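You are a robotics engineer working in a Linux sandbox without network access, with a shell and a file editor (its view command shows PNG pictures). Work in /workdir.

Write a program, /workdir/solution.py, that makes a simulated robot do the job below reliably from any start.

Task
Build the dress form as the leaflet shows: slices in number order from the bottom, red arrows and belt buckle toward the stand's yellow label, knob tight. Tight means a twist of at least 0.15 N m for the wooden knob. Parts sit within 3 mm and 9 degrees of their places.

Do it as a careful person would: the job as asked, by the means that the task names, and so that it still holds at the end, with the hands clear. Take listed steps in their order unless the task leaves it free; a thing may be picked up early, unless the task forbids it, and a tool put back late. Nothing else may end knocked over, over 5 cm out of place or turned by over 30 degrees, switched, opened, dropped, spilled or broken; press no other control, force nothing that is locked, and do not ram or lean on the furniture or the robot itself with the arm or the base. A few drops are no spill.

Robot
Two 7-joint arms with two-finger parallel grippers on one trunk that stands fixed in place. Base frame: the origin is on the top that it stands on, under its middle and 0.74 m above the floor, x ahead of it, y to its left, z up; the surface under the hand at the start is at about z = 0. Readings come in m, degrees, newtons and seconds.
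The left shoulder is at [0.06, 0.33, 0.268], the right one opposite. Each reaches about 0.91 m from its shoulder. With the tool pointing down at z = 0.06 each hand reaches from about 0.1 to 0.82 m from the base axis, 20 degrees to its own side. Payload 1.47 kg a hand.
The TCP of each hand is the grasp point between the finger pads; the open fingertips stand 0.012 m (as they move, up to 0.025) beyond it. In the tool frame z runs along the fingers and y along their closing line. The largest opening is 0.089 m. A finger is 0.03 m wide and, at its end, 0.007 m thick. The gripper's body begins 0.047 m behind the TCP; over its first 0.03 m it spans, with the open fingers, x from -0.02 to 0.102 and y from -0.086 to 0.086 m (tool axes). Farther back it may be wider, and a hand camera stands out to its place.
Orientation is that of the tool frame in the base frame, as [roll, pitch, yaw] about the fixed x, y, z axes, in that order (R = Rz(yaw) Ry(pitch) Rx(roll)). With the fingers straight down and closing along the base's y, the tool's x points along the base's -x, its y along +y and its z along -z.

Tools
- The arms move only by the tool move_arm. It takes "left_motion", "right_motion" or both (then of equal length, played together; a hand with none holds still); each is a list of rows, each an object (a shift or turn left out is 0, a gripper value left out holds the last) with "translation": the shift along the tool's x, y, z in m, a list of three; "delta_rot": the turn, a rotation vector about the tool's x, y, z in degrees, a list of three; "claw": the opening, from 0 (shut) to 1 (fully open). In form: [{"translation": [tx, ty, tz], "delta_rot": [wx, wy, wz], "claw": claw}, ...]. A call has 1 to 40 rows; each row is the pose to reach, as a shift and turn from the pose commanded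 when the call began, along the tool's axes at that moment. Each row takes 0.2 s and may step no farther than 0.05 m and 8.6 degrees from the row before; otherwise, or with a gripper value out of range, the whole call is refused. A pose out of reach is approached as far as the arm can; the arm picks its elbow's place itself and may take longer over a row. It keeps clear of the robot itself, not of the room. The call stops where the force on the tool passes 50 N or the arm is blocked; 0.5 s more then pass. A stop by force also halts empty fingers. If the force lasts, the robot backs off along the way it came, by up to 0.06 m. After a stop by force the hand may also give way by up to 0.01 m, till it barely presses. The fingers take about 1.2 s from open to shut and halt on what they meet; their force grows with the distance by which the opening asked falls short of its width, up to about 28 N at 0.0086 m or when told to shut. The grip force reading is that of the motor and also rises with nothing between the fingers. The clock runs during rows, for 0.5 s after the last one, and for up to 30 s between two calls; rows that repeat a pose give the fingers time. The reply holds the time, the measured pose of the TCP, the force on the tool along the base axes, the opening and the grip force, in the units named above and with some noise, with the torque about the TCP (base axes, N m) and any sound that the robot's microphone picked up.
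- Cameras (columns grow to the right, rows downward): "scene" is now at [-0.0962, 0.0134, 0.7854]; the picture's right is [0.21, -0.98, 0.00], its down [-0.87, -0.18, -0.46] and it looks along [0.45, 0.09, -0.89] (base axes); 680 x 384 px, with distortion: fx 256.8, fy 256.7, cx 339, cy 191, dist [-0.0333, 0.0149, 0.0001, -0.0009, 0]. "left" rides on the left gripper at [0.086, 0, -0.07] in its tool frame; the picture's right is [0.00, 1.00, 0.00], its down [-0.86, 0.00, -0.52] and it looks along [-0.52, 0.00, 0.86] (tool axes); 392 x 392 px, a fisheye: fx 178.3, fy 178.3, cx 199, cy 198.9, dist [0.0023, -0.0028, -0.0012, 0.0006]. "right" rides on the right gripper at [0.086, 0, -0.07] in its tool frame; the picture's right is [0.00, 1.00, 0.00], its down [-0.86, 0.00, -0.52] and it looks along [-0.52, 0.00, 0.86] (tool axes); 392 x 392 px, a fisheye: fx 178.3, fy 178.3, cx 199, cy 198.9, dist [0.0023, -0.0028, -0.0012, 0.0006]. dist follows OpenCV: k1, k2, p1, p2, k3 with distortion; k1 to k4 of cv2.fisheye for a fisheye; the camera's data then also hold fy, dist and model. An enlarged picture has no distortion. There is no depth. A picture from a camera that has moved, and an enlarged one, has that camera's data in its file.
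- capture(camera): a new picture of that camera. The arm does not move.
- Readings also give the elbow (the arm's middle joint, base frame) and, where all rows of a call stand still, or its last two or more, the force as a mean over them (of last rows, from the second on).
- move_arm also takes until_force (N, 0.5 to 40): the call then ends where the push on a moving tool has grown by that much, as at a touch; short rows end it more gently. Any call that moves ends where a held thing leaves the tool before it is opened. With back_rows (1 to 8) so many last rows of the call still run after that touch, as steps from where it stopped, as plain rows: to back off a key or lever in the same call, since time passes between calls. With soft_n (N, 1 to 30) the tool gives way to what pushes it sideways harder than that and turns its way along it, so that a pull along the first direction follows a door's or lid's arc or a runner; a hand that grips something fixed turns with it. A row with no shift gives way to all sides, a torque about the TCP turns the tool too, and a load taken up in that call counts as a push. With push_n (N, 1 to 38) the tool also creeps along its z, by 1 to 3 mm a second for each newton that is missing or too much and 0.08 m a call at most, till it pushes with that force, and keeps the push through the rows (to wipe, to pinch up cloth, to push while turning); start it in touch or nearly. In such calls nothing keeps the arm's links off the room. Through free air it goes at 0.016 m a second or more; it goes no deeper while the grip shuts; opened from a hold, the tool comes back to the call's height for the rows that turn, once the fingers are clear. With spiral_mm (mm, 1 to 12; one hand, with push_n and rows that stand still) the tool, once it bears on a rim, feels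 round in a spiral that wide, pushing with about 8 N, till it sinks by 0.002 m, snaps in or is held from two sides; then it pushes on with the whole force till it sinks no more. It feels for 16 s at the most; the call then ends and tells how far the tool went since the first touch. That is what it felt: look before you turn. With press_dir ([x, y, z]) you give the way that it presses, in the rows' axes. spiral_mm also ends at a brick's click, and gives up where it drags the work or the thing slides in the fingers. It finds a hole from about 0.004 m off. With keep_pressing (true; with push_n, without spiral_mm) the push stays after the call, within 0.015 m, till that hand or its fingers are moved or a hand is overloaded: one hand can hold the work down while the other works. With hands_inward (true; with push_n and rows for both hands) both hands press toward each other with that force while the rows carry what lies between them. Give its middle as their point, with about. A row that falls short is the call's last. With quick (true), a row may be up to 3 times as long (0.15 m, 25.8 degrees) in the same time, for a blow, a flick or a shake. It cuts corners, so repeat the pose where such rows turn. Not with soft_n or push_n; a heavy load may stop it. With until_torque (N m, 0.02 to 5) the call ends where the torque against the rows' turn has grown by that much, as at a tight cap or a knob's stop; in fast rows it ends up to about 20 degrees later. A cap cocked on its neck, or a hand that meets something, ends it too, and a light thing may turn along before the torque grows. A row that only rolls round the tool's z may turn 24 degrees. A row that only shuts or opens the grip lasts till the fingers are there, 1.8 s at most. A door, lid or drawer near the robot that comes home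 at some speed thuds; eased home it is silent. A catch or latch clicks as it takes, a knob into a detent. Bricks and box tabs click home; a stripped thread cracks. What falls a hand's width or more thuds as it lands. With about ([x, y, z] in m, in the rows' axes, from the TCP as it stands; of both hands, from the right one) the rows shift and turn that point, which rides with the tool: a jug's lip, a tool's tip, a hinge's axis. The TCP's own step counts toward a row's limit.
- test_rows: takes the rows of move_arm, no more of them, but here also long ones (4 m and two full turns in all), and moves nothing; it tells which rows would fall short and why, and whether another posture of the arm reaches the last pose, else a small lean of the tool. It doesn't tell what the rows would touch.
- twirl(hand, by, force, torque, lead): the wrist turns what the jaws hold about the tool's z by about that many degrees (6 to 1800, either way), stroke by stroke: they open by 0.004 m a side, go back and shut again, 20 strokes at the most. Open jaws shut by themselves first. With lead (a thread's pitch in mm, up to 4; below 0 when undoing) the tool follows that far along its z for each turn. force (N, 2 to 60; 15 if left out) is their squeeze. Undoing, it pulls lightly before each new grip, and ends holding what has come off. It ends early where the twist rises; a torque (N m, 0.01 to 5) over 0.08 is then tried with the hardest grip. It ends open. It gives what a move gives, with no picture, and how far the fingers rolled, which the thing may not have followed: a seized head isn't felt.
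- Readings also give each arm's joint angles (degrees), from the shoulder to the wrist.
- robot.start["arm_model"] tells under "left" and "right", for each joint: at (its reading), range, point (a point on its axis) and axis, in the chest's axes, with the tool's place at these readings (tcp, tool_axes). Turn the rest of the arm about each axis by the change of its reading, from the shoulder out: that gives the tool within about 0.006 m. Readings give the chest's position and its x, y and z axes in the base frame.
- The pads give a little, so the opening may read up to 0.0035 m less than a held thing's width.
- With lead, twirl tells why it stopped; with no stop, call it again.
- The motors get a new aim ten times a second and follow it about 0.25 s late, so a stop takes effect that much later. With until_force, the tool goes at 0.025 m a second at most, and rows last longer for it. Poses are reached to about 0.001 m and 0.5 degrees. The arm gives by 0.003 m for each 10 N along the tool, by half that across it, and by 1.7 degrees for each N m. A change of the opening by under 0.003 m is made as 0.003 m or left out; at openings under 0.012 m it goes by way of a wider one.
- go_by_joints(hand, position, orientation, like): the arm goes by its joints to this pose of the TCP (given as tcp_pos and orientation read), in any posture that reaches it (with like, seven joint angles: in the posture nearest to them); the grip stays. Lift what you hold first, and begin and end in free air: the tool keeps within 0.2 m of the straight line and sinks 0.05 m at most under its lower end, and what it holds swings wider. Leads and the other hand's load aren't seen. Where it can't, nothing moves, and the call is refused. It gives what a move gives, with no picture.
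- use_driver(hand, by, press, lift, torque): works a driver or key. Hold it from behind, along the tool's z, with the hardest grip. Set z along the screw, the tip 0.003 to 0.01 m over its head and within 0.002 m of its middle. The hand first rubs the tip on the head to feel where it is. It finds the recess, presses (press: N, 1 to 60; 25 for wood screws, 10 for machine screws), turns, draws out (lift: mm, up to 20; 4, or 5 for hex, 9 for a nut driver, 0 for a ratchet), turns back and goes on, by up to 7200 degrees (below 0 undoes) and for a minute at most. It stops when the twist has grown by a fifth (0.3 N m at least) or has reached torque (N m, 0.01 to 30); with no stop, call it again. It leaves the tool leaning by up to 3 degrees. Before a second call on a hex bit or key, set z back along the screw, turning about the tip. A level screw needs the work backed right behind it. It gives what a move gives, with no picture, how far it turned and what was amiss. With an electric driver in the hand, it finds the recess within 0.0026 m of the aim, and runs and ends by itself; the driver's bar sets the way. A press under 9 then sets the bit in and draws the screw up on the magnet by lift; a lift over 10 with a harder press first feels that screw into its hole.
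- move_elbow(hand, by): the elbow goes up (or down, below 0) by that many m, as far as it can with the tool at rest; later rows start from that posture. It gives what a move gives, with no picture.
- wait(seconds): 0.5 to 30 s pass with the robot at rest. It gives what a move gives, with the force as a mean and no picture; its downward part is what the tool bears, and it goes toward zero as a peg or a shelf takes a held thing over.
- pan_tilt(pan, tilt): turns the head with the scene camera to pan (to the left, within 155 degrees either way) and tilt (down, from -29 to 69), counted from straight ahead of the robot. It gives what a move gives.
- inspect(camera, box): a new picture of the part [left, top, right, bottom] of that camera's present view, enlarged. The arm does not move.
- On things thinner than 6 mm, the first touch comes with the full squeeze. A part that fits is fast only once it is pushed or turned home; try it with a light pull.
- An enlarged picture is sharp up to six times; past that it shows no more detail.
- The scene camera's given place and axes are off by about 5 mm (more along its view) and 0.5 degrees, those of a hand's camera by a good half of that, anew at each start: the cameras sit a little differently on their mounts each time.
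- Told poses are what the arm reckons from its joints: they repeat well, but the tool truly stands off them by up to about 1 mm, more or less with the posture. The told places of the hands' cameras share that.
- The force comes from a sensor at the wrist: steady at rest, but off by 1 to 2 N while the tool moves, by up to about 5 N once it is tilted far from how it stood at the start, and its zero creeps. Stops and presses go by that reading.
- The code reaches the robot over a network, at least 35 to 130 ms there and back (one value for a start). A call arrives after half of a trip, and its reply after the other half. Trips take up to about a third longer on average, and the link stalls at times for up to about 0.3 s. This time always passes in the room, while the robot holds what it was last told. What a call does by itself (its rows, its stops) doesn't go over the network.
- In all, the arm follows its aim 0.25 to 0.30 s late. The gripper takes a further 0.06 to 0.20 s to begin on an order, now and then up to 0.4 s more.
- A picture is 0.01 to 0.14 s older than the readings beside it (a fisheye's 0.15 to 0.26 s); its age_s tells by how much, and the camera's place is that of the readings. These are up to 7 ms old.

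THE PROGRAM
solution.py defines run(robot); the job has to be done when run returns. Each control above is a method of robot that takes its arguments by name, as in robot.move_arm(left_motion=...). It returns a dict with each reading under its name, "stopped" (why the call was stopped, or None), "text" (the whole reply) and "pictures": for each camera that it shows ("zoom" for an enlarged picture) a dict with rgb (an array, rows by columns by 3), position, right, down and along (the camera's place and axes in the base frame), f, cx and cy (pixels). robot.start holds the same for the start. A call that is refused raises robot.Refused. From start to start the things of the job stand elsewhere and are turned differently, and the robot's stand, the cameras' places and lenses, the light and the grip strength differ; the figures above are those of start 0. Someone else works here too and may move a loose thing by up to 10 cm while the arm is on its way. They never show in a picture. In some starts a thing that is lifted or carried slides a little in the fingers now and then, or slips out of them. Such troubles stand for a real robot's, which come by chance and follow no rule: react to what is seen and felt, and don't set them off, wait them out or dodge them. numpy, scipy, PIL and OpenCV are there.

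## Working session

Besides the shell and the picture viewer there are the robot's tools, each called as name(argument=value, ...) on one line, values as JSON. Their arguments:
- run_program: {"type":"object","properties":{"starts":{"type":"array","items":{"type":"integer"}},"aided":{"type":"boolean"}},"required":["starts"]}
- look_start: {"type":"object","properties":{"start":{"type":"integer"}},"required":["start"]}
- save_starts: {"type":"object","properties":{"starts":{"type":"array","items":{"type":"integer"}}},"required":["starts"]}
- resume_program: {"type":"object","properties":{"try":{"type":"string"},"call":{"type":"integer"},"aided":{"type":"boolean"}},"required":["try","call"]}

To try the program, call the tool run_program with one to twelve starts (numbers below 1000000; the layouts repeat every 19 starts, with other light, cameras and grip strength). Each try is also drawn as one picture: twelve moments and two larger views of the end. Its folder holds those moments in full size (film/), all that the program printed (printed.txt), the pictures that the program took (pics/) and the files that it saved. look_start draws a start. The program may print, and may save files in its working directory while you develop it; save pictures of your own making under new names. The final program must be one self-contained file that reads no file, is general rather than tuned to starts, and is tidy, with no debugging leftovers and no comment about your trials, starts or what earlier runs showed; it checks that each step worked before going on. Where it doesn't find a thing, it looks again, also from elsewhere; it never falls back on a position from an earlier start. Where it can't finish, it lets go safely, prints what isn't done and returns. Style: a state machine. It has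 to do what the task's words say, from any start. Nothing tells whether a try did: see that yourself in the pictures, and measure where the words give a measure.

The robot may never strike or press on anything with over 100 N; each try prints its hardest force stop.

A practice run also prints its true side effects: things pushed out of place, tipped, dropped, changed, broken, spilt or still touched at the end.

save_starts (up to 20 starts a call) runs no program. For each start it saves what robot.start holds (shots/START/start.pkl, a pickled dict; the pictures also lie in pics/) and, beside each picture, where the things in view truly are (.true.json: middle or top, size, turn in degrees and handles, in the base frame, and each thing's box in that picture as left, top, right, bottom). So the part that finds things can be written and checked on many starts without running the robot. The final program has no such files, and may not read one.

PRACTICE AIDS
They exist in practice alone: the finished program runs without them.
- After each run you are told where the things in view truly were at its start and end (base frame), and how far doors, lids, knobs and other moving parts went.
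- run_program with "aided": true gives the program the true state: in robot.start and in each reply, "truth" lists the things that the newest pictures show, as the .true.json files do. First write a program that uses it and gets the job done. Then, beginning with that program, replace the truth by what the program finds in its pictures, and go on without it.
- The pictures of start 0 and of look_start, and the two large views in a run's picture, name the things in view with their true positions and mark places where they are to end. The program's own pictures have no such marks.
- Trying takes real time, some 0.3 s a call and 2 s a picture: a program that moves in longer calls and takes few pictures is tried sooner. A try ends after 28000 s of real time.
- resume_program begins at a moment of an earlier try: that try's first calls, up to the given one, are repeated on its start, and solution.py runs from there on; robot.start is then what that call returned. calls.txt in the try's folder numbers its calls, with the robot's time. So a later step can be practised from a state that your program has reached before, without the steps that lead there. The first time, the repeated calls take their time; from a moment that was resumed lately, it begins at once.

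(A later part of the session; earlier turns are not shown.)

View /workdir/view/ov0.png

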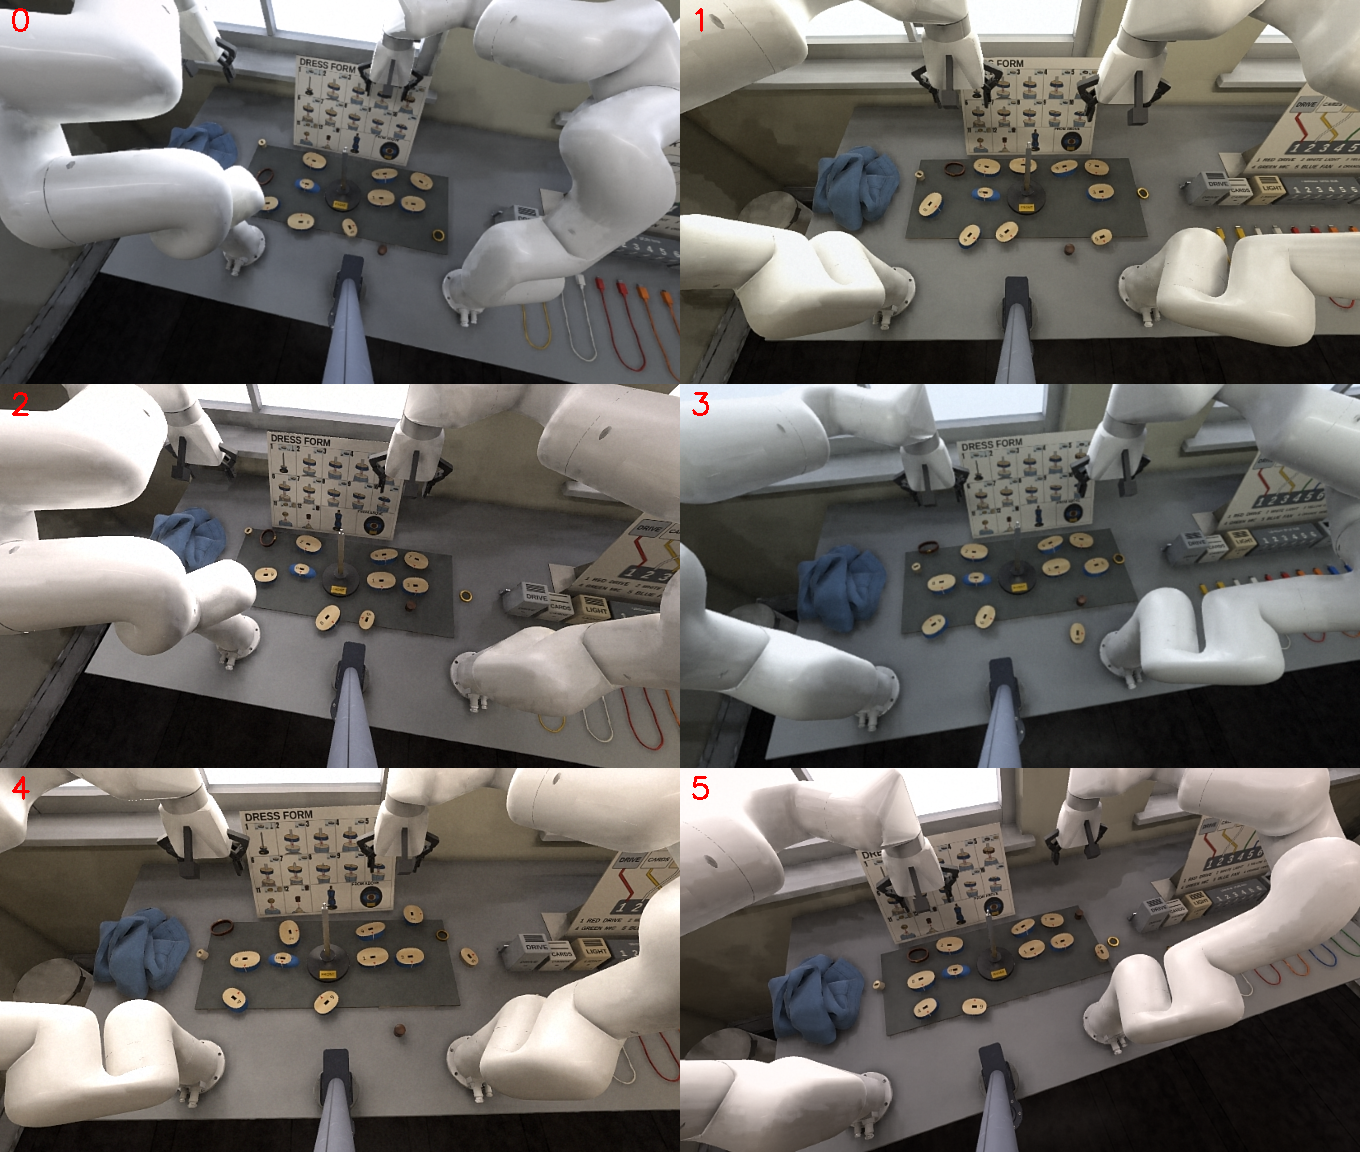

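View /workdir/view/ov1.png

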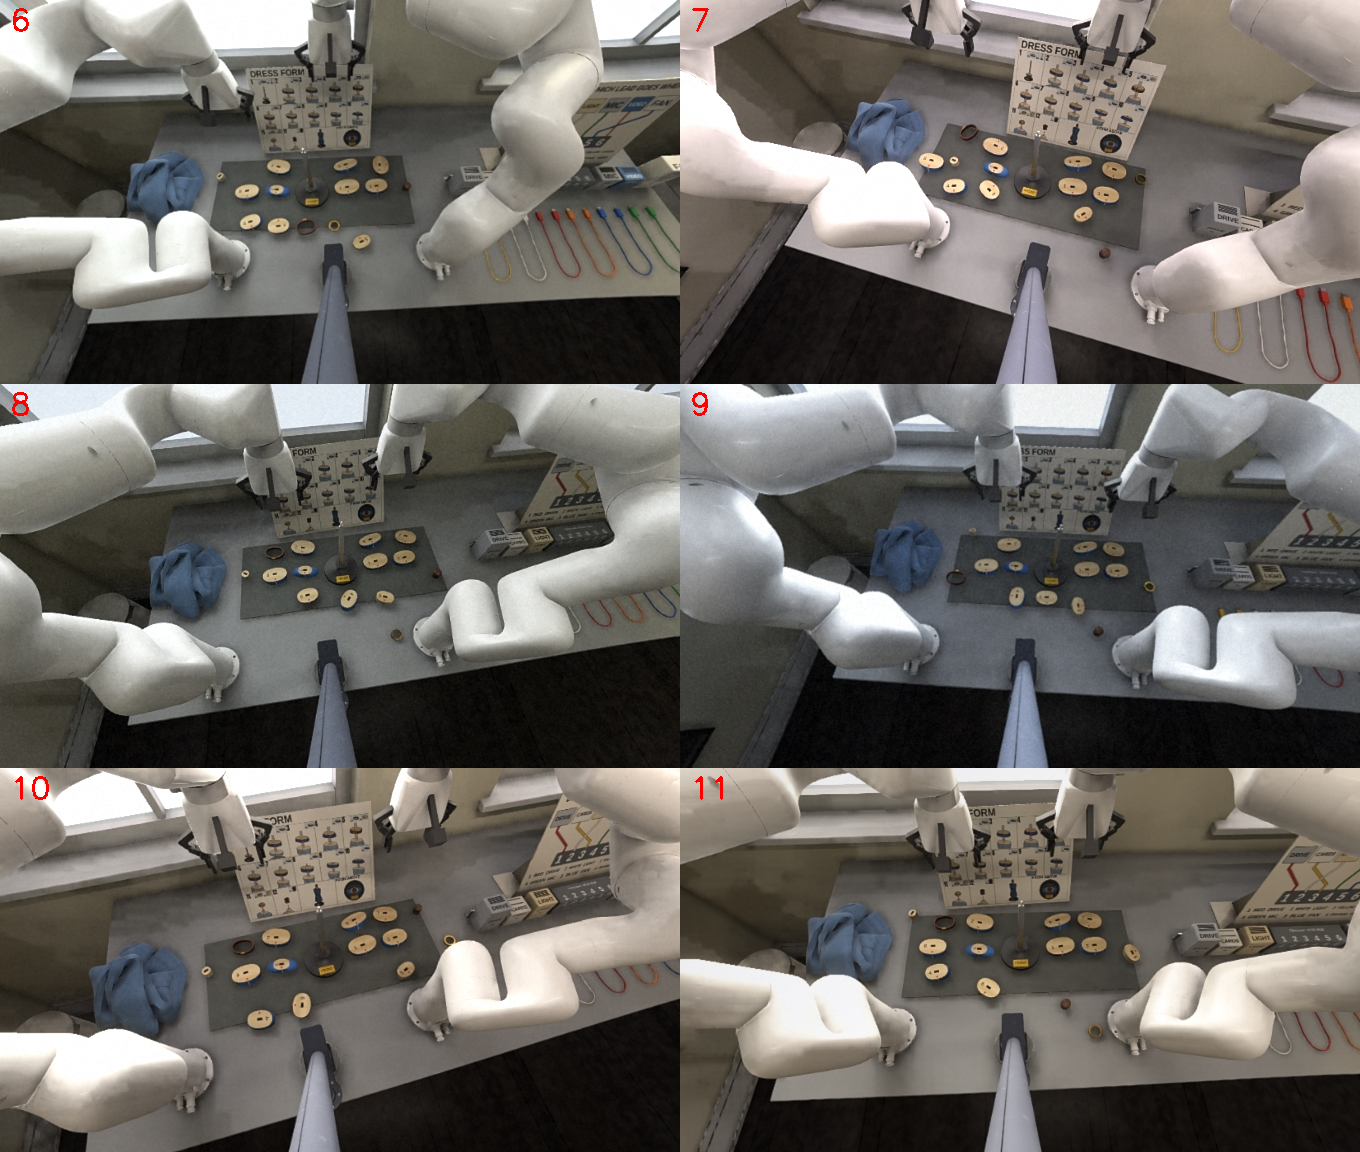

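View /workdir/view/ov2.png

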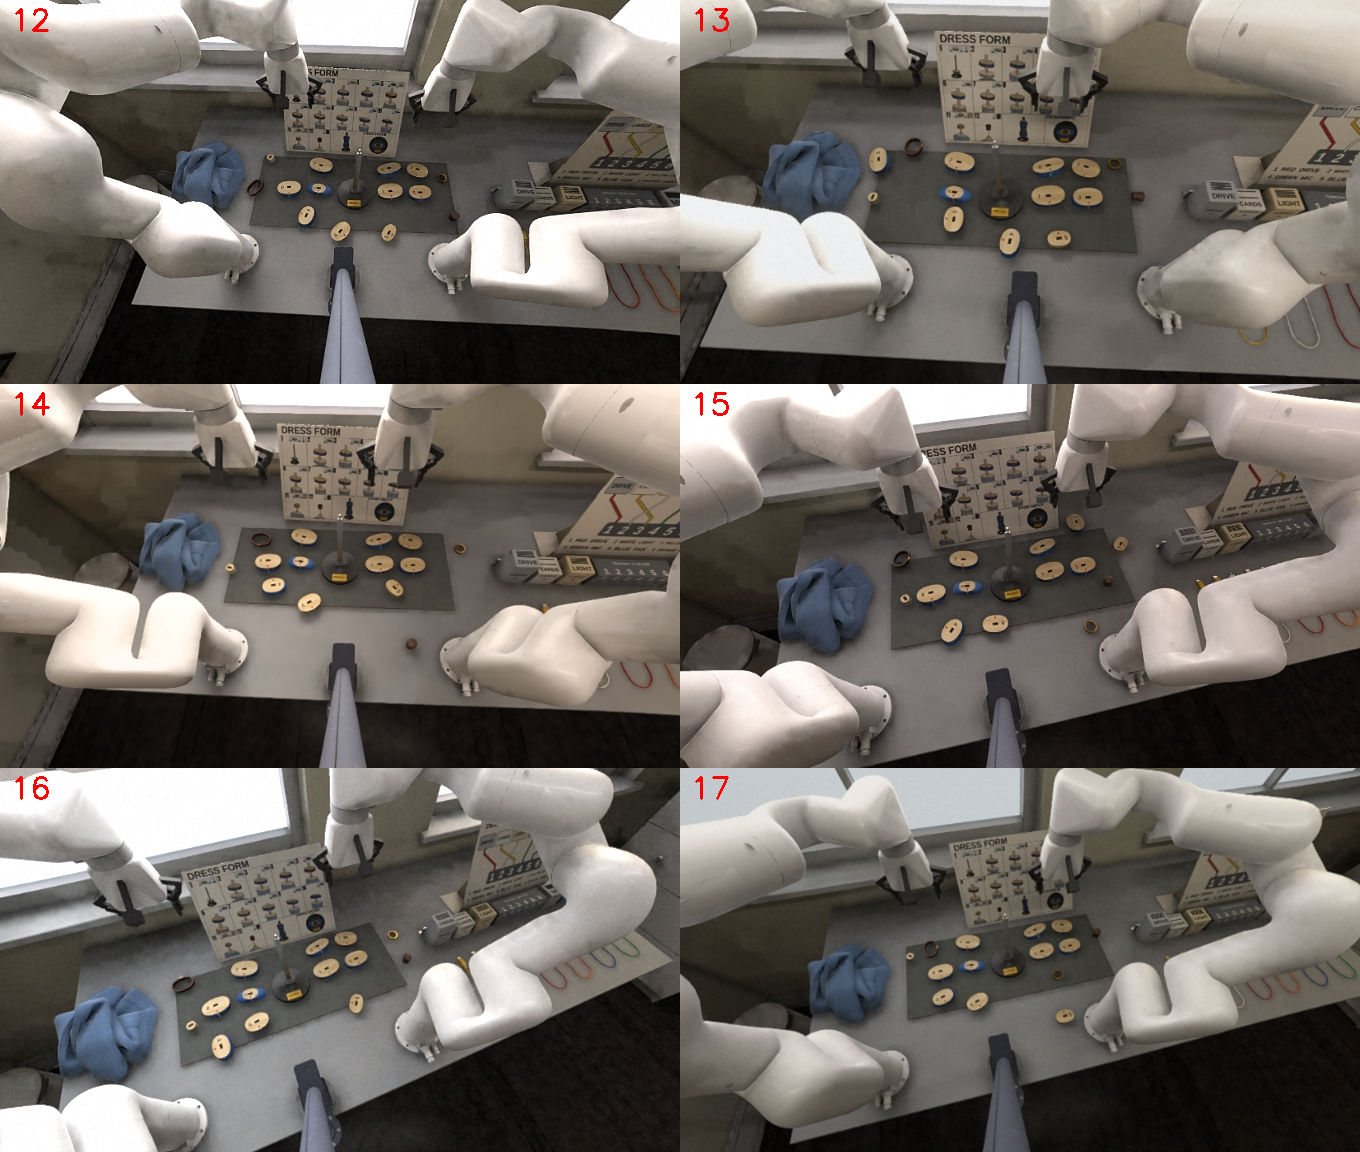

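```bash
cd /workdir; cat > solution.py <<'E'
import numpy as np, pickle
def run(robot):
    out=[]
    def ins(cam,box):
        r=robot.inspect(camera=cam,box=box)
        p=r['pictures']['zoom']; print({k:(v if k!='rgb' else v.shape) for k,v in p.items()}); print(r['text'])
        out.append(p)
    # raise hands
    r=robot.move_arm(left_motion=[{'translation':[0,0.03*i,-0.01*i]} for i in range(1,6)],right_motion=[{'translation':[0,-0.03*i,-0.01*i]} for i in range(1,6)])
    print(r['text']); print(r.keys(), r['pictures'].keys())
    ins('scene',[270,35,415,145])
    ins('scene',[275,35,345,90])
    ins('scene',[340,35,410,90])
    ins('scene',[275,85,345,140])
    ins('scene',[340,85,410,140])
    ins('scene',[220,130,340,240])
    ins('scene',[300,120,380,210])
    ins('scene',[350,130,470,240])
    ins('scene',[380,240,440,280])
    pickle.dump(out,open('out.pkl','wb'))
E
```

```text
(no output)
```

run_program(starts=[14], aided=true)

```text
start 14: the program ran to its end; ended at 2 s after 10 calls; force stops 0; side effects: none; picture: runs/003_start14/film.png
truly, at the start (base frame, m): dress form stand middle [0.336, 0.02, 0.138], turned -90.0 degrees; hem slice middle [0.348, -0.105, 0.015], turned -81.0 degrees; thigh slice middle [0.443, 0.145, 0.015], turned -104.0 degrees; hip slice middle [0.349, -0.21, 0.015], turned -85.0 degrees; high hip slice middle [0.258, 0.22, 0.015], turned 101.0 degrees; waist slice middle [0.266, -0.148, 0.015], turned 42.0 degrees; rib slice middle [0.208, 0.106, 0.015], turned -58.0 degrees; low bust slice middle [0.437, -0.209, 0.015], turned -104.0 degrees; high bust slice middle [0.342, 0.25, 0.015], turned -85.0 degrees; chest slice middle [0.439, -0.105, 0.015], turned -72.0 degrees; shoulder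 slice middle [0.346, 0.145, 0.015], turned -97.0 degrees; miniature belt middle [0.432, 0.29, 0.012], turned -99.0 degrees; neck block middle [0.315, 0.367, 0.016], turned 77.0 degrees; miniature choker middle [0.426, -0.378, 0.005], turned -147.0 degrees; wooden knob middle [0.098, -0.188, 0.016], turned -13.0 degrees; dress form board middle [0.346, 0.02, 0.003], turned -90.0 degrees
truly, at the end (base frame, m): dress form stand middle [0.336, 0.02, 0.138], turned -90.0 degrees; hem slice middle [0.348, -0.105, 0.015], turned -81.0 degrees; thigh slice middle [0.443, 0.145, 0.015], turned -104.0 degrees; hip slice middle [0.349, -0.21, 0.015], turned -85.0 degrees; high hip slice middle [0.258, 0.22, 0.015], turned 101.0 degrees; waist slice middle [0.266, -0.148, 0.015], turned 42.0 degrees; rib slice middle [0.208, 0.106, 0.015], turned -58.0 degrees; low bust slice middle [0.437, -0.209, 0.015], turned -104.0 degrees; high bust slice middle [0.342, 0.25, 0.015], turned -85.0 degrees; chest slice middle [0.439, -0.105, 0.015], turned -72.0 degrees; shoulder slice middle [0.346, 0.145, 0.015], turned -97.0 degrees; miniature belt middle [0.432, 0.29, 0.012], turned -99.0 degrees; neck block middle [0.315, 0.367, 0.016], turned 77.0 degrees; miniature choker middle [0.426, -0.378, 0.005], turned -147.0 degrees; wooden knob middle [0.098, -0.188, 0.016], turned -13.0 degrees; blue denim shorts middle [0.381, 0.556, 0.033], its own corners (two of the hem, then the upper outer ends) [[0.454, 0.617, 0.001], [0.337, 0.602, 0.001], [0.33, 0.536, 0.003], [0.503, 0.491, 0.006]], the middle of its top edge [0.341, 0.46, 0.001], 24% lying open
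0, 3)}
3.44 times; it has an f, cx and cy of its own
{'position': array([-0.0945,  0.0025,  0.7857]), 'right': array([ 0.039 , -0.9992,  0.    ]), 'down': array([-0.885 , -0.0345, -0.4644]), 'along': array([ 0.464 ,  0.0181, -0.8856]), 'f': 1880.1, 'cx': 539.7, 'cy': 1078.8, 'age_s': 0.034, 'rgb': (385, 680, 3)}
6.84 times; it has an f, cx and cy of its own
{'position': array([-0.0945,  0.0025,  0.7857]), 'right': array([ 0.039 , -0.9992,  0.    ]), 'down': array([-0.885 , -0.0345, -0.4644]), 'along': array([ 0.464 ,  0.0181, -0.8856]), 'f': 1874.6, 'cx': 91.0, 'cy': 1076.8, 'age_s': 0.035, 'rgb': (385, 680, 3)}
6.82 times; it has an f, cx and cy of its own
{'position': array([-0.0945,  0.0025,  0.7857]), 'right': array([ 0.039 , -0.9992,  0.    ]), 'down': array([-0.885 , -0.0345, -0.4644]), 'along': array([ 0.464 ,  0.0181, -0.8856]), 'f': 1902.5, 'cx': 541.5, 'cy': 738.2, 'age_s': 0.025, 'rgb': (385, 680, 3)}
6.92 times; it has an f, cx and cy of its own
{'position': array([-0.0945,  0.0025,  0.7857]), 'right': array([ 0.039 , -0.9992,  0.    ]), 'down': array([-0.885 , -0.0345, -0.4644]), 'along': array([ 0.464 ,  0.0181, -0.8856]), 'f': 1896.9, 'cx': 89.5, 'cy': 737.2, 'age_s': 0.015, 'rgb': (385, 680, 3)}
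6.90 times; it has an f, cx and cy of its own
{'position': array([-0.0945,  0.0025,  0.7857]), 'right': array([ 0.039 , -0.9992,  0.    ]), 'down': array([-0.885 , -0.0345, -0.4644]), 'along': array([ 0.464 ,  0.0181, -0.8856]), 'f': 955.5, 'cx': 546.3, 'cy': 213.4, 'age_s': 0.015, 'rgb': (385, 680, 3)}
3.48 times; it has an f, cx and cy of its own
{'position': array([-0.0945,  0.0025,  0.7857]), 'right': array([ 0.039 , -0.9992,  0.    ]), 'down': array([-0.885 , -0.0345, -0.4644]), 'along': array([ 0.464 ,  0.0181, -0.8856]), 'f': 1171.8, 'cx': 335.5, 'cy': 303.7, 'age_s': 0.039, 'rgb': (385, 680, 3)}
4.26 times; it has an f, cx and cy of its own
{'position': array([-0.0945,  0.0025,  0.7857]), 'right': array([ 0.039 , -0.9992,  0.    ]), 'down': array([-0.885 , -0.0345, -0.4644]), 'along': array([ 0.464 ,  0.0181, -0.8856]), 'f': 953.4, 'cx': 91.3, 'cy': 213.4, 'age_s': 0.039, 'rgb': (385, 680, 3)}
3.47 times; it has an f, cx and cy of its own
{'position': array([-0.0945,  0.0025,  0.7857]), 'right': array([ 0.039 , -0.9992,  0.    ]), 'down': array([-0.885 , -0.0345, -0.4644]), 'along': array([ 0.464 ,  0.0181, -0.8856]), 'f': 2609.1, 'cx': -338.8, 'cy': -466.7, 'age_s': 0.029, 'rgb': (385, 680, 3)}
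9.49 times; it has an f, cx and cy of its own
```

```bash
cd /workdir; ls runs/003_start14 runs/003_start14/pics; head -40 runs/003_start14/printed.txt; cat runs/003_start14/calls.txt
```

```text
runs/003_start14:
calls.txt
film
film.png
out.pkl
pics
printed.txt
solution.py

runs/003_start14/pics:
000_left.json
000_left.png
000_right.json
000_right.png
000_scene.json
000_scene.png
002_zoom.json
002_zoom.png
003_zoom.json
003_zoom.png
004_zoom.json
004_zoom.png
005_zoom.json
005_zoom.png
006_zoom.json
006_zoom.png
007_zoom.json
007_zoom.png
008_zoom.json
008_zoom.png
009_zoom.json
009_zoom.png
010_zoom.json
010_zoom.png
clock: 1.6
left_tcp_pos: [0.3922, 0.3953, 0.3778]
left_orientation: [-179.9, 0.1, -179.9]
left_contact_force: [0.2, 0.0, -0.2]
left_torque: [0.01, 0.01, -0.01]
left_gripper_width: 0.0888
left_finger_force: 0.1
left_joint angles: [72.6, -54.0, -45.8, 113.9, -37.0, 106.0, -150.3]
left_elbow: [0.0311, 0.5471, 0.4701]
right_tcp_pos: [0.3789, -0.2474, 0.3953]
right_orientation: [179.8, 0.1, 179.9]
right_contact_force: [-0.1, 0.2, 0.0]
right_torque: [-0.03, -0.01, 0.0]
right_gripper_width: 0.0888
right_finger_force: 0.0
right_joint angles: [41.6, -29.3, -18.9, 115.0, -9.0, 92.7, -155.4]
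right_elbow: [-0.004, -0.4091, 0.5481]
left joints allow a turn about the tool's z of: [60.0, -360.0]
right joints allow a turn about the tool's z of: [360.0, -90.0]
chest position: [-0.0001, 0.0, 0.2681]
chest axes: [[1.0, 0.0, 0.0], [0.0, 1.0, 0.0], [0.0, 0.0, 1.0]]
head pan, tilt: [2.2, 62.3]
dict_keys(['stopped', 'text', 'clock', 'left_tcp_pos', 'left_orientation', 'left_contact_force', 'left_torque', 'left_gripper_width', 'left_finger_force', 'left_joint angles', 'left_elbow', 'right_tcp_pos', 'right_orientation', 'right_contact_force', 'right_torque', 'right_gripper_width', 'right_finger_force', 'right_joint angles', 'right_elbow', "left joints allow a turn about the tool's z of", "right joints allow a turn about the tool's z of", 'chest position', 'chest axes', 'head pan, tilt', 'truth', 'pictures']) dict_keys([])
{'position': array([-0.0945,  0.0025,  0.7857]), 'right': array([ 0.039 , -0.9992,  0.    ]), 'down': array([-0.885 , -0.0345, -0.4644]), 'along': array([ 0.464 ,  0.0181, -0.8856]), 'f': 945.6, 'cx': 327.1, 'cy': 543.4, 'age_s': 0.034, 'rgb': (385, 680, 3)}
3.44 times; it has an f, cx and cy of its own
{'position': array([-0.0945,  0.0025,  0.7857]), 'right': array([ 0.039 , -0.9992,  0.    ]), 'down': array([-0.885 , -0.0345, -0.4644]), 'along': array([ 0.464 ,  0.0181, -0.8856]), 'f': 1880.1, 'cx': 539.7, 'cy': 1078.8, 'age_s': 0.034, 'rgb': (385, 680, 3)}
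6.84 times; it has an f, cx and cy of its own
{'position': array([-0.0945,  0.0025,  0.7857]), 'right': array([ 0.039 , -0.9992,  0.    ]), 'down': array([-0.885 , -0.0345, -0.4644]), 'along': array([ 0.464 ,  0.0181, -0.8856]), 'f': 1874.6, 'cx': 91.0, 'cy': 1076.8, 'age_s': 0.035, 'rgb': (385, 680, 3)}
6.82 times; it has an f, cx and cy of its own
{'position': array([-0.0945,  0.0025,  0.7857]), 'right': array([ 0.039 , -0.9992,  0.    ]), 'down': array([-0.885 , -0.0345, -0.4644]), 'along': array([ 0.464 ,  0.0181, -0.8856]), 'f': 1902.5, 'cx': 541.5, 'cy': 738.2, 'age_s': 0.025, 'rgb': (385, 680, 3)}
6.92 times; it has an f, cx and cy of its own
{'position': array([-0.0945,  0.0025,  0.7857]), 'right': array([ 0.039 , -0.9992,  0.    ]), 'down': array([-0.885 , -0.0345, -0.4644]), 'along': array([ 0.464 ,  0.0181, -0.8856]), 'f': 1896.9, 'cx': 89.5, 'cy': 737.2, 'age_s': 0.015, 'rgb': (385, 680, 3)}
6.90 times; it has an f, cx and cy of its own
{'position': array([-0.0945,  0.0025,  0.7857]), 'right': array([ 0.039 , -0.9992,  0.    ]), 'down': array([-0.885 , -0.0345, -0.4644]), 'along': array([ 0.464 ,  0.0181, -0.8856]), 'f': 955.5, 'cx': 546.3, 'cy': 213.4, 'age_s': 0.015, 'rgb': (385, 680, 3)}
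3.48 times; it has an f, cx and cy of its own
{'position': array([-0.0945,  0.0025,  0.7857]), 'right': array([ 0.039 , -0.9992,  0.    ]), 'down': array([-0.885 , -0.0345, -0.4644]), 'along': array([ 0.464 ,  0.0181, -0.8856]), 'f': 1171.8, 'cx': 335.5, 'cy': 303.7, 'age_s': 0.039, 'rgb': (385, 680, 3)}
4.26 times; it has an f, cx and cy of its own
{'position': array([-0.0945,  0.0025,  0.7857]), 'right': array([ 0.039 , -0.9992,  0.    ]), 'down': array([-0.885 , -0.0345, -0.4644]), 'along': array([ 0.464 ,  0.0181, -0.8856]), 'f': 953.4, 'cx': 91.3, 'cy': 213.4, 'age_s': 0.039, 'rgb': (385, 680, 3)}
3.47 times; it has an f, cx and cy of its own
{'position': array([-0.0945,  0.0025,  0.7857]), 'right': array([ 0.039 , -0.9992,  0.    ]), 'down': array([-0.885 , -0.0345, -0.4644]), 'along': array([ 0.464 ,  0.0181, -0.8856]), 'f': 2609.1, 'cx': -338.8, 'cy': -466.7, 'age_s': 0.029, 'rgb': (385, 680, 3)}
1 1.6 s move_arm
2 1.7 s inspect
3 1.8 s inspect
4 1.9 s inspect
5 2.0 s inspect
6 2.1 s inspect
7 2.2 s inspect
8 2.2 s inspect
9 2.4 s inspect
10 2.4 s inspect
```

```bash
cd /workdir; cat > dev/mos.py <<'E'
import sys, cv2, numpy as np
# mos.py out cols scale files...
out,cols,sc=sys.argv[1],int(sys.argv[2]),float(sys.argv[3])
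ims=[]
for f in sys.argv[4:]:
    im=cv2.imread(f); im=cv2.resize(im,None,fx=sc,fy=sc,interpolation=cv2.INTER_AREA if sc<1 else cv2.INTER_CUBIC)
    cv2.putText(im,f.split('/')[-1][:-4],(4,14),0,0.45,(0,255,255),1); ims.append(im)
H=max(i.shape[0] for i in ims); W=max(i.shape[1] for i in ims)
rows=(len(ims)+cols-1)//cols
M=np.zeros((rows*H,cols*W,3),np.uint8)
for k,i in enumerate(ims): M[k//cols*H:k//cols*H+i.shape[0],k%cols*W:k%cols*W+i.shape[1]]=i
cv2.imwrite(out,M)
E
P=runs/003_start14/pics; python3 dev/mos.py view/a.png 2 1.2 $P/00[3-6]_zoom.png;  python3 dev/mos.py view/b.png 2 1.2 $P/00[7-9]_zoom.png $P/010_zoom.png
```

```text
(no output)
```

View /workdir/view/a.png

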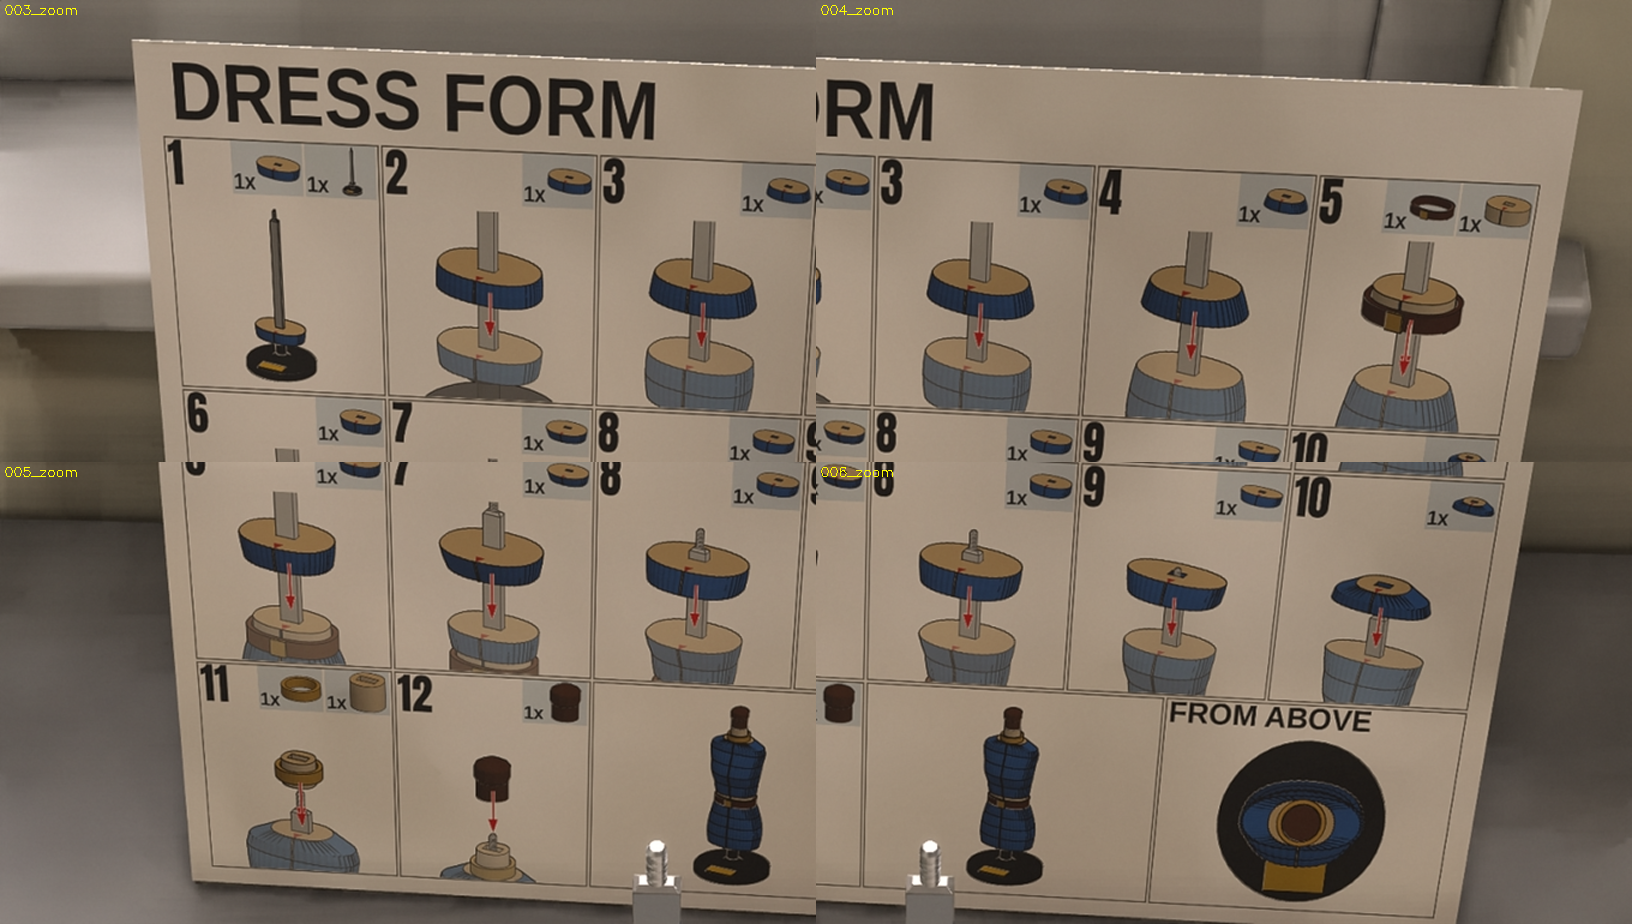

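View /workdir/view/b.png

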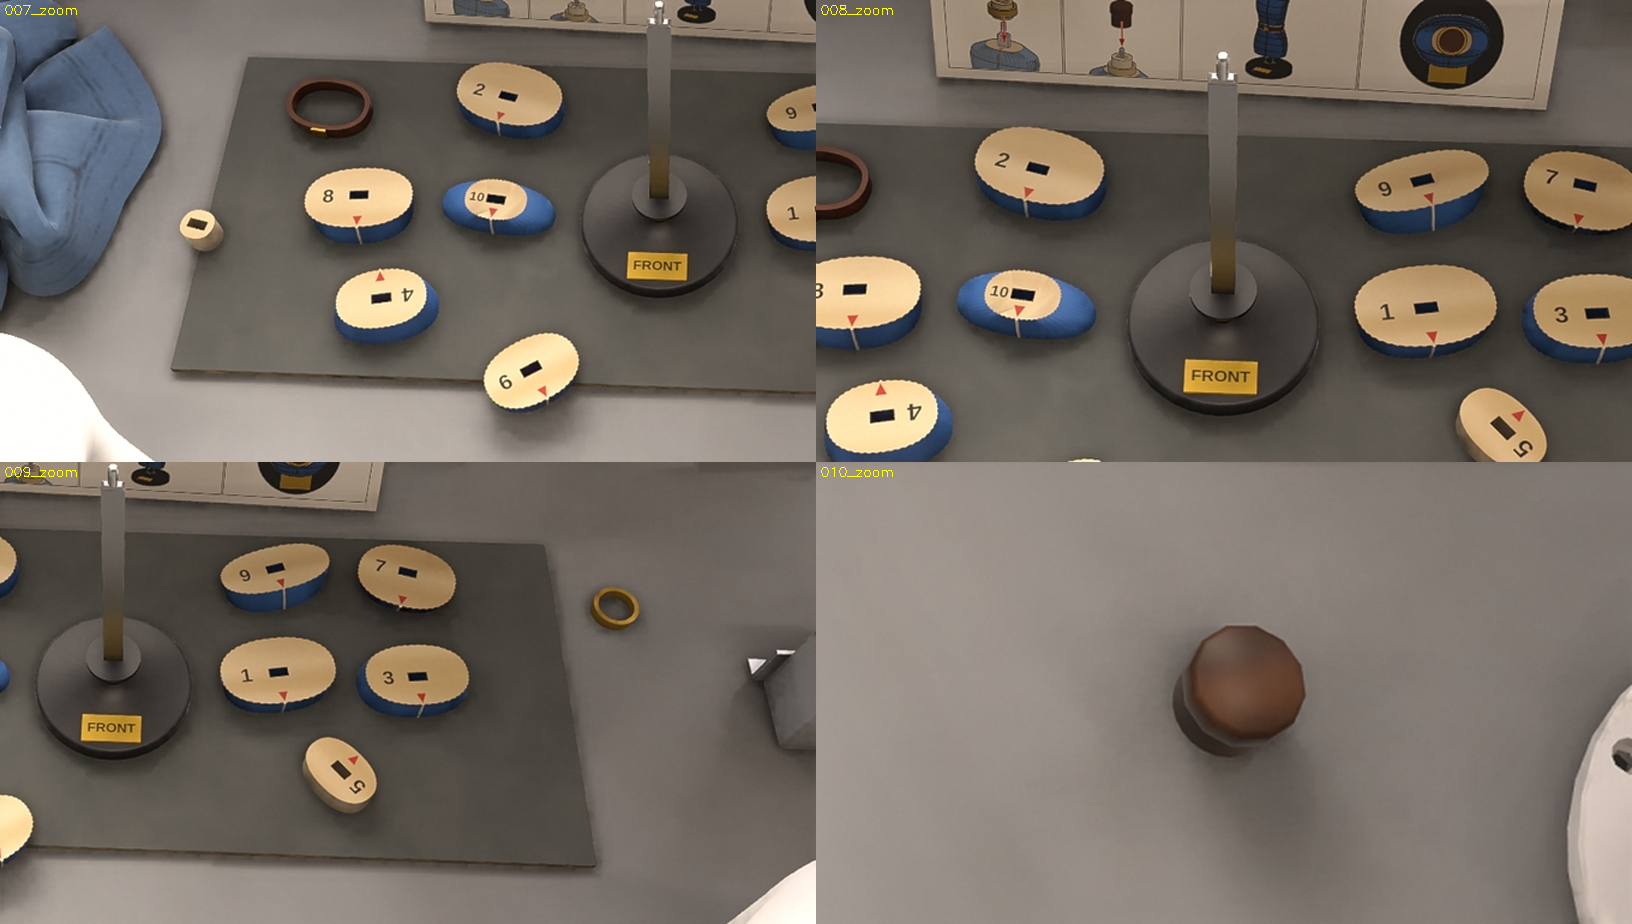

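```bash
cd /workdir; cat > dev/lib0.py <<'E'
import numpy as np, pickle, cv2
from scipy.spatial.transform import Rotation as Rot
def Rz(a): return Rot.from_euler('z',a,degrees=True).as_matrix()
def Ry(a): return Rot.from_euler('y',a,degrees=True).as_matrix()
def Rx(a): return Rot.from_euler('x',a,degrees=True).as_matrix()
def tool(head,lean=0):
    "camera side toward azimuth head; body leans to the camera side by lean"
    return Rz(head)@Ry(lean)@np.diag([1.,-1,-1])
class Bot:
    def __init__(s,robot):
        s.r=robot; s.last=dict(robot.start); s.shots=[]
        s.truth={t['name']:t for t in robot.start.get('truth',[])} if isinstance(robot.start.get('truth',[]),list) else robot.start['truth']
    def up(s,r):
        s.last.update(r)
        if r.get('stopped'): print('STOP',r['stopped'])
        return r
    def pose(s,h): return np.array(s.last[h+'_tcp_pos']),Rot.from_euler('xyz',s.last[h+'_orientation'],degrees=True).as_matrix()
    def rows(s,h,way,step=0.04,turn=7,claw=None):
        p0,R0=s.pose(h); p,R=p0,R0; rows=[]
        for q,Q in way:
            q=np.array(q,float); Q=R if Q is None else Q
            w=Rot.from_matrix(R.T@Q).as_rotvec()
            n=max(1,int(np.ceil(max(np.linalg.norm(q-p)/step,np.degrees(np.linalg.norm(w))/turn))))
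            for i in range(1,n+1):
                Ri=R@Rot.from_rotvec(w*i/n).as_matrix()
                row={'translation':(R0.T@(p+(q-p)*i/n-p0)).tolist(),'delta_rot':Rot.from_matrix(R0.T@Ri).as_rotvec(degrees=True).tolist()}
                if claw is not None: row['claw']=claw
                rows.append(row)
            p,R=q,Q
        return rows
    def go(s,h,p,R=None,step=0.04,claw=None,**kw):
        r=s.up(s.r.move_arm(**{h+'_motion':s.rows(h,[(p,R)],step,claw=claw)},**kw))
        q,Q=s.pose(h)
        print('go',h,np.round(p,4),'err',np.round((q-p)*1000,1), None if R is None else np.round(Rot.from_matrix(Q@R.T).as_rotvec(degrees=True),2),'F',s.last[h+'_contact_force'],'T',s.last[h+'_torque'],'w',s.last[h+'_gripper_width'],s.last[h+'_finger_force'],'q',s.last[h+'_joint angles'])
        return r
    def claw(s,h,c):
        r=s.up(s.r.move_arm(**{h+'_motion':[{'claw':c}]})); print('claw',c,r[h+'_gripper_width'],r[h+'_finger_force'],r[h+'_contact_force'],r[h+'_torque']); return r
    def joints(s,h,p,R,like=None):
        kw={} if like is None else {'like':list(like)}
        try: r=s.up(s.r.go_by_joints(hand=h,position=list(map(float,p)),orientation=Rot.from_matrix(R).as_euler('xyz',degrees=True).tolist(),**kw))
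        except s.r.Refused as e: print('refused',e); return None
        print('joints',h,r[h+'_tcp_pos'],r[h+'_joint angles'],r['clock']); return r
    def campose(s,cam):
        if cam=='scene':
            c=s.scene
            return c['position'],np.array([c['right'],c['down'],c['along']]).T
        p,R=s.pose(cam); a=np.radians(31.2)
        return p+R@[0.086,0,-0.07],R@np.array([[0,1,0],[-np.cos(a),0,-np.sin(a)],[-np.sin(a),0,np.cos(a)]]).T
    def zoom(s,cam,P,rad,tag=''):
        if not hasattr(s,'scene'): s.scene=s.r.start['pictures']['scene']
        c=s.r.start['pictures'][cam]; p,R=s.campose(cam); v=R.T@(np.array(P)-p); d=np.linalg.norm(v)
        if cam=='scene': uv=v[:2]/v[2]; r2=uv@uv; uv=uv*(1+c['dist'][0]*r2+c['dist'][1]*r2*r2); k=rad/v[2]*c['f']
        else: rr=np.hypot(*v[:2]); uv=v[:2]/max(rr,1e-9)*np.arctan2(rr,v[2]); k=rad/d*c['f']
        u=uv*c['f']+[c['cx'],c['cy']]
        box=[int(round(x)) for x in (u[0]-k,u[1]-k,u[0]+k,u[1]+k)]
        try: r=s.r.inspect(camera=cam,box=box)
        except s.r.Refused as e: print('refused',e,box); return None
        pic=r['pictures']['zoom']; pic=dict(pic); pic['tag']=tag; pic['cam']=cam; pic['box']=box; pic['truth']=r.get('truth')
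        pic['read']={k:v for k,v in s.last.items() if k not in('pictures','truth','text','arm_model')}
        s.shots.append(pic); print('zoom',len(s.shots)-1,tag,box,r['text'][:12],pic['f'],pic['cx'],pic['cy'],pic['rgb'].shape); return pic
    def save(s): pickle.dump(s.shots,open('shots.pkl','wb'))
E
cat > dev/e1.py <<'E'
def run(robot):
    b=Bot(robot); print(type(robot.start['truth']), str(robot.start['truth'])[:600])
    S=np.array([0.336,0.02,0.269])
    b.go('right',[0.36,-0.25,0.42],tool(180))
    b.go('left',[0.30,0.22,0.36],tool(180))
    r=b.joints('left',[0.30,0.20,0.36],tool(90,0),like=[0,-20,0,110,0,90,-90])
    # hand in profile seen from the other hand
    b.joints('right',[0.42,-0.02,0.40],tool(-90,40))
    b.zoom('right',[0.30,0.2,0.42],0.13,'left hand from right')
    b.zoom('scene',[0.30,0.2,0.42],0.13,'left hand scene')
    b.go('left',[0.34,0.10,0.36],tool(90,0))
    b.zoom('left',S,0.02,'post top')
    b.go('left',[0.336,0.06,0.32],tool(90,25))
    b.zoom('left',S,0.02,'post top')
    b.up(robot.capture(camera='left'))
    b.zoom('scene',S,0.04,'post top scene')
    b.zoom('scene',[0.336,0.1,0.36],0.12,'hand scene')
    b.go('left',[0.336,0.10,0.30],tool(90,50))
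    b.go('left',[0.336,0.08,0.29],tool(90,50))
    b.zoom('left',S-[0,0,0.01],0.02,'post top side')
    b.zoom('left',S-[0,0,0.21],0.07,'foot side')
    b.save()
E
cat dev/lib0.py dev/e1.py > solution.py
```

```text
(no output)
```

run_program(starts=[14], aided=true)

```text
start 14: the program ran to its end; ended at 20 s after 17 calls; force stops 0; side effects: none; picture: runs/004_start14/film.png
truly, at the start (base frame, m): dress form stand middle [0.336, 0.02, 0.138], turned -90.0 degrees; hem slice middle [0.348, -0.105, 0.015], turned -81.0 degrees; thigh slice middle [0.443, 0.145, 0.015], turned -104.0 degrees; hip slice middle [0.349, -0.21, 0.015], turned -85.0 degrees; high hip slice middle [0.258, 0.22, 0.015], turned 101.0 degrees; waist slice middle [0.266, -0.148, 0.015], turned 42.0 degrees; rib slice middle [0.208, 0.106, 0.015], turned -58.0 degrees; low bust slice middle [0.437, -0.209, 0.015], turned -104.0 degrees; high bust slice middle [0.342, 0.25, 0.015], turned -85.0 degrees; chest slice middle [0.439, -0.105, 0.015], turned -72.0 degrees; shoulder slice middle [0.346, 0.145, 0.015], turned -97.0 degrees; miniature belt middle [0.432, 0.29, 0.012], turned -99.0 degrees; neck block middle [0.315, 0.367, 0.016], turned 77.0 degrees; miniature choker middle [0.426, -0.378, 0.005], turned -147.0 degrees; wooden knob middle [0.098, -0.188, 0.016], turned -13.0 degrees; dress form board middle [0.346, 0.02, 0.003], turned -90.0 degrees
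truly, at the end (base frame, m): dress form stand middle [0.336, 0.02, 0.138], turned -90.0 degrees; hem slice middle [0.348, -0.105, 0.015], turned -81.0 degrees; thigh slice middle [0.443, 0.145, 0.015], turned -104.0 degrees; hip slice middle [0.349, -0.21, 0.015], turned -85.0 degrees; high hip slice middle [0.258, 0.22, 0.015], turned 101.0 degrees; waist slice middle [0.266, -0.148, 0.015], turned 42.0 degrees; rib slice middle [0.208, 0.106, 0.015], turned -58.0 degrees; low bust slice middle [0.437, -0.209, 0.015], turned -104.0 degrees; high bust slice middle [0.342, 0.25, 0.015], turned -85.0 degrees; chest slice middle [0.439, -0.105, 0.015], turned -72.0 degrees; shoulder slice middle [0.346, 0.145, 0.015], turned -97.0 degrees; miniature belt middle [0.432, 0.29, 0.012], turned -99.0 degrees; neck block middle [0.315, 0.367, 0.016], turned 77.0 degrees; miniature choker middle [0.426, -0.378, 0.005], turned -147.0 degrees; wooden knob middle [0.098, -0.188, 0.016], turned -13.0 degrees; dress form board middle [0.346, 0.02, 0.003], turned -90.0 degrees
<class 'list'> [{'name': 'dress form stand', 'centre': [0.336, 0.02, 0.138], 'size': [0.12, 0.12, 0.263], 'yaw': -90.0, 'tilt': 0, 'foot_top_z': [0.006, 0.269]}, {'name': 'hem slice', 'centre': [0.348, -0.105, 0.015], 'size': [0.088, 0.057, 0.018], 'yaw': -81.0, 'tilt': 0, 'foot_top_z': [0.006, 0.024]}, {'name': 'thigh slice', 'centre': [0.443, 0.145, 0.015], 'size': [0.088, 0.058, 0.018], 'yaw': -104.0, 'tilt': 0, 'foot_top_z': [0.006, 0.024]}, {'name': 'hip slice', 'centre': [0.349, -0.21, 0.015], 'size': [0.086, 0.057, 0.018], 'yaw': -85.0, 'tilt': 0, 'foot_top_z': [0.006, 0.024]}, {'name': 'high hip slic
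go right [ 0.36 -0.25  0.42] err [0.  0.2 0. ] [ 0.1 -0.1 -0.1] F [-0.3, -0.2, 0.1] T [0.03, -0.05, 0.0] w 0.0888 0.0 q [42.1, -31.3, -17.5, 112.2, -9.0, 97.7, -154.2]
go left [0.3  0.22 0.36] err [-0.1  0.6 -0.1] [ 0.1 -0.3  0.2] F [0.1, 0.1, -0.1] T [-0.01, 0.0, 0.0] w 0.0888 0.1 q [77.5, -51.9, -29.3, 128.7, -23.2, 98.5, -125.1]
joints left [0.3004, 0.1998, 0.3599] [-61.5, -71.6, 37.4, 123.9, 40.1, 116.8, 62.7] 8.1
joints right [0.4205, -0.0203, 0.4] [5.6, -17.2, 16.7, 116.3, 44.8, 69.3, 99.6] 14.6
zoom 0 left hand from right [197, 201, 328, 332] 1.81 times;  322.8 6.2 -4.1 (392, 392, 3)
zoom 1 left hand scene [172, 22, 312, 162] 2.70 times;  741.1 604.8 463.2 (385, 680, 3)
go left [0.34 0.1  0.36] err [-0.2 -0.4 -0.6] [0.1 0.2 0.3] F [0.1, -0.2, -0.2] T [0.03, 0.02, 0.0] w 0.0888 0.1 q [-65.2, -70.7, 46.9, 110.9, 51.9, 119.2, 76.3]
zoom 2 post top [180, 229, 211, 260] 8.20 times;  1462.3 225.7 -190.3 (392, 392, 3)
go left [0.336 0.06  0.32 ] err [0.  0.1 0.6] [-0.   -0.36 -0.13] F [0.4, 0.8, -0.2] T [-0.14, 0.05, -0.04] w 0.0888 0.1 q [-55.5, -68.7, 46.8, 129.5, 70.2, 111.8, 78.1]
zoom 3 post top [177, 195, 220, 238] 8.20 times;  1462.3 200.2 48.3 (392, 392, 3)
zoom 4 post top scene [322, 115, 355, 149] 11.26 times; 3095.5 345.5 858.2 (385, 680, 3)
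zoom 5 hand scene [244, 46, 358, 160] 3.33 times;  915.1 467.6 488.1 (385, 680, 3)
go left [0.336 0.1   0.3  ] err [0.2 0.3 0.5] [-0.3  -0.19  0.03] F [0.6, 1.6, -0.3] T [-0.22, 0.04, -0.11] w 0.0888 0.1 q [-54.6, -60.4, 42.6, 147.5, 80.2, 111.8, 63.9]
go left [0.336 0.08  0.29 ] err [ 0.5 -0.5 -1. ] [0.3  0.39 0.04] F [0.7, 1.5, -0.3] T [-0.22, 0.06, -0.11] w 0.0888 0.1 q [-53.3, -62.2, 46.0, 147.9, 83.8, 110.4, 66.1]
zoom 6 post top side [178, 196, 220, 238] 8.20 times;  1462.3 195.8 43.9 (392, 392, 3)
zoom 7 foot side [153, 21, 246, 114] 1.99 times;  354.1 194.0 574.3 (392, 392, 3)
```

```bash
cd /workdir; P=runs/004_start14/pics; ls $P | grep png; python3 dev/mos.py view/a.png 3 0.85 $(ls $P/*.png | grep -v 000_); cat $P/*_zoom.json | head -c 1500
```

```text
000_left.png
000_right.png
000_scene.png
007_zoom.png
008_zoom.png
010_zoom.png
012_zoom.png
013_left.png
014_zoom.png
015_zoom.png
019_zoom.png
020_zoom.png
{"position": [0.4205, -0.1308, 0.3985], "right": [-1.0, -0.0048, -0.0033], "down": [-0.0047, 0.3256, 0.9456], "along": [-0.0034, 0.9455, -0.3256], "f": 322.8, "cx": 6.2, "cy": -4.1, "age_s": 0.173}{"position": [-0.0945, 0.0025, 0.7857], "right": [0.039, -0.9992, 0.0], "down": [-0.885, -0.0345, -0.4644], "along": [0.464, 0.0181, -0.8856], "f": 741.1, "cx": 604.8, "cy": 463.2, "age_s": 0.029}{"position": [0.3394, 0.1858, 0.4294], "right": [1.0, 0.0071, -0.0036], "down": [0.0079, -0.8558, 0.5172], "along": [0.0005, -0.5172, -0.8558], "f": 1462.3, "cx": 225.7, "cy": -190.3, "age_s": 0.186}{"position": [0.336, 0.1677, 0.3475], "right": [1.0, -0.0007, 0.005], "down": [-0.0046, -0.5568, 0.8306], "along": [0.0022, -0.8306, -0.5568], "f": 1462.3, "cx": 200.2, "cy": 48.3, "age_s": 0.166}{"position": [-0.0945, 0.0025, 0.7857], "right": [0.039, -0.9992, 0.0], "down":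 [-0.885, -0.0345, -0.4644], "along": [0.464, 0.0181, -0.8856], "f": 3095.5, "cx": 345.5, "cy": 858.2, "age_s": 0.045}{"position": [-0.0945, 0.0025, 0.7857], "right": [0.039, -0.9992, 0.0], "down": [-0.885, -0.0345, -0.4644], "along": [0.464, 0.0181, -0.8856], "f": 915.1, "cx": 467.6, "cy": 488.1, "age_s": 0.045}{"position": [0.3357, 0.1885, 0.2691], "right": [1.0, 0.0017, -0.0071], "down": [0.0073, -0.16, 0.9871], "along": [0.0005, -0.9871, -0.16], "f": 1462.3, "cx": 195.8, "cy": 43.9, "age_s": 0.172}{"position": [0.3355, 0.1887, 0.2694], "right": [1.0, 0.0022, -0.0066], "down": [0.0069, -0.1595, 0.9872], "along": [0.0011, -
```

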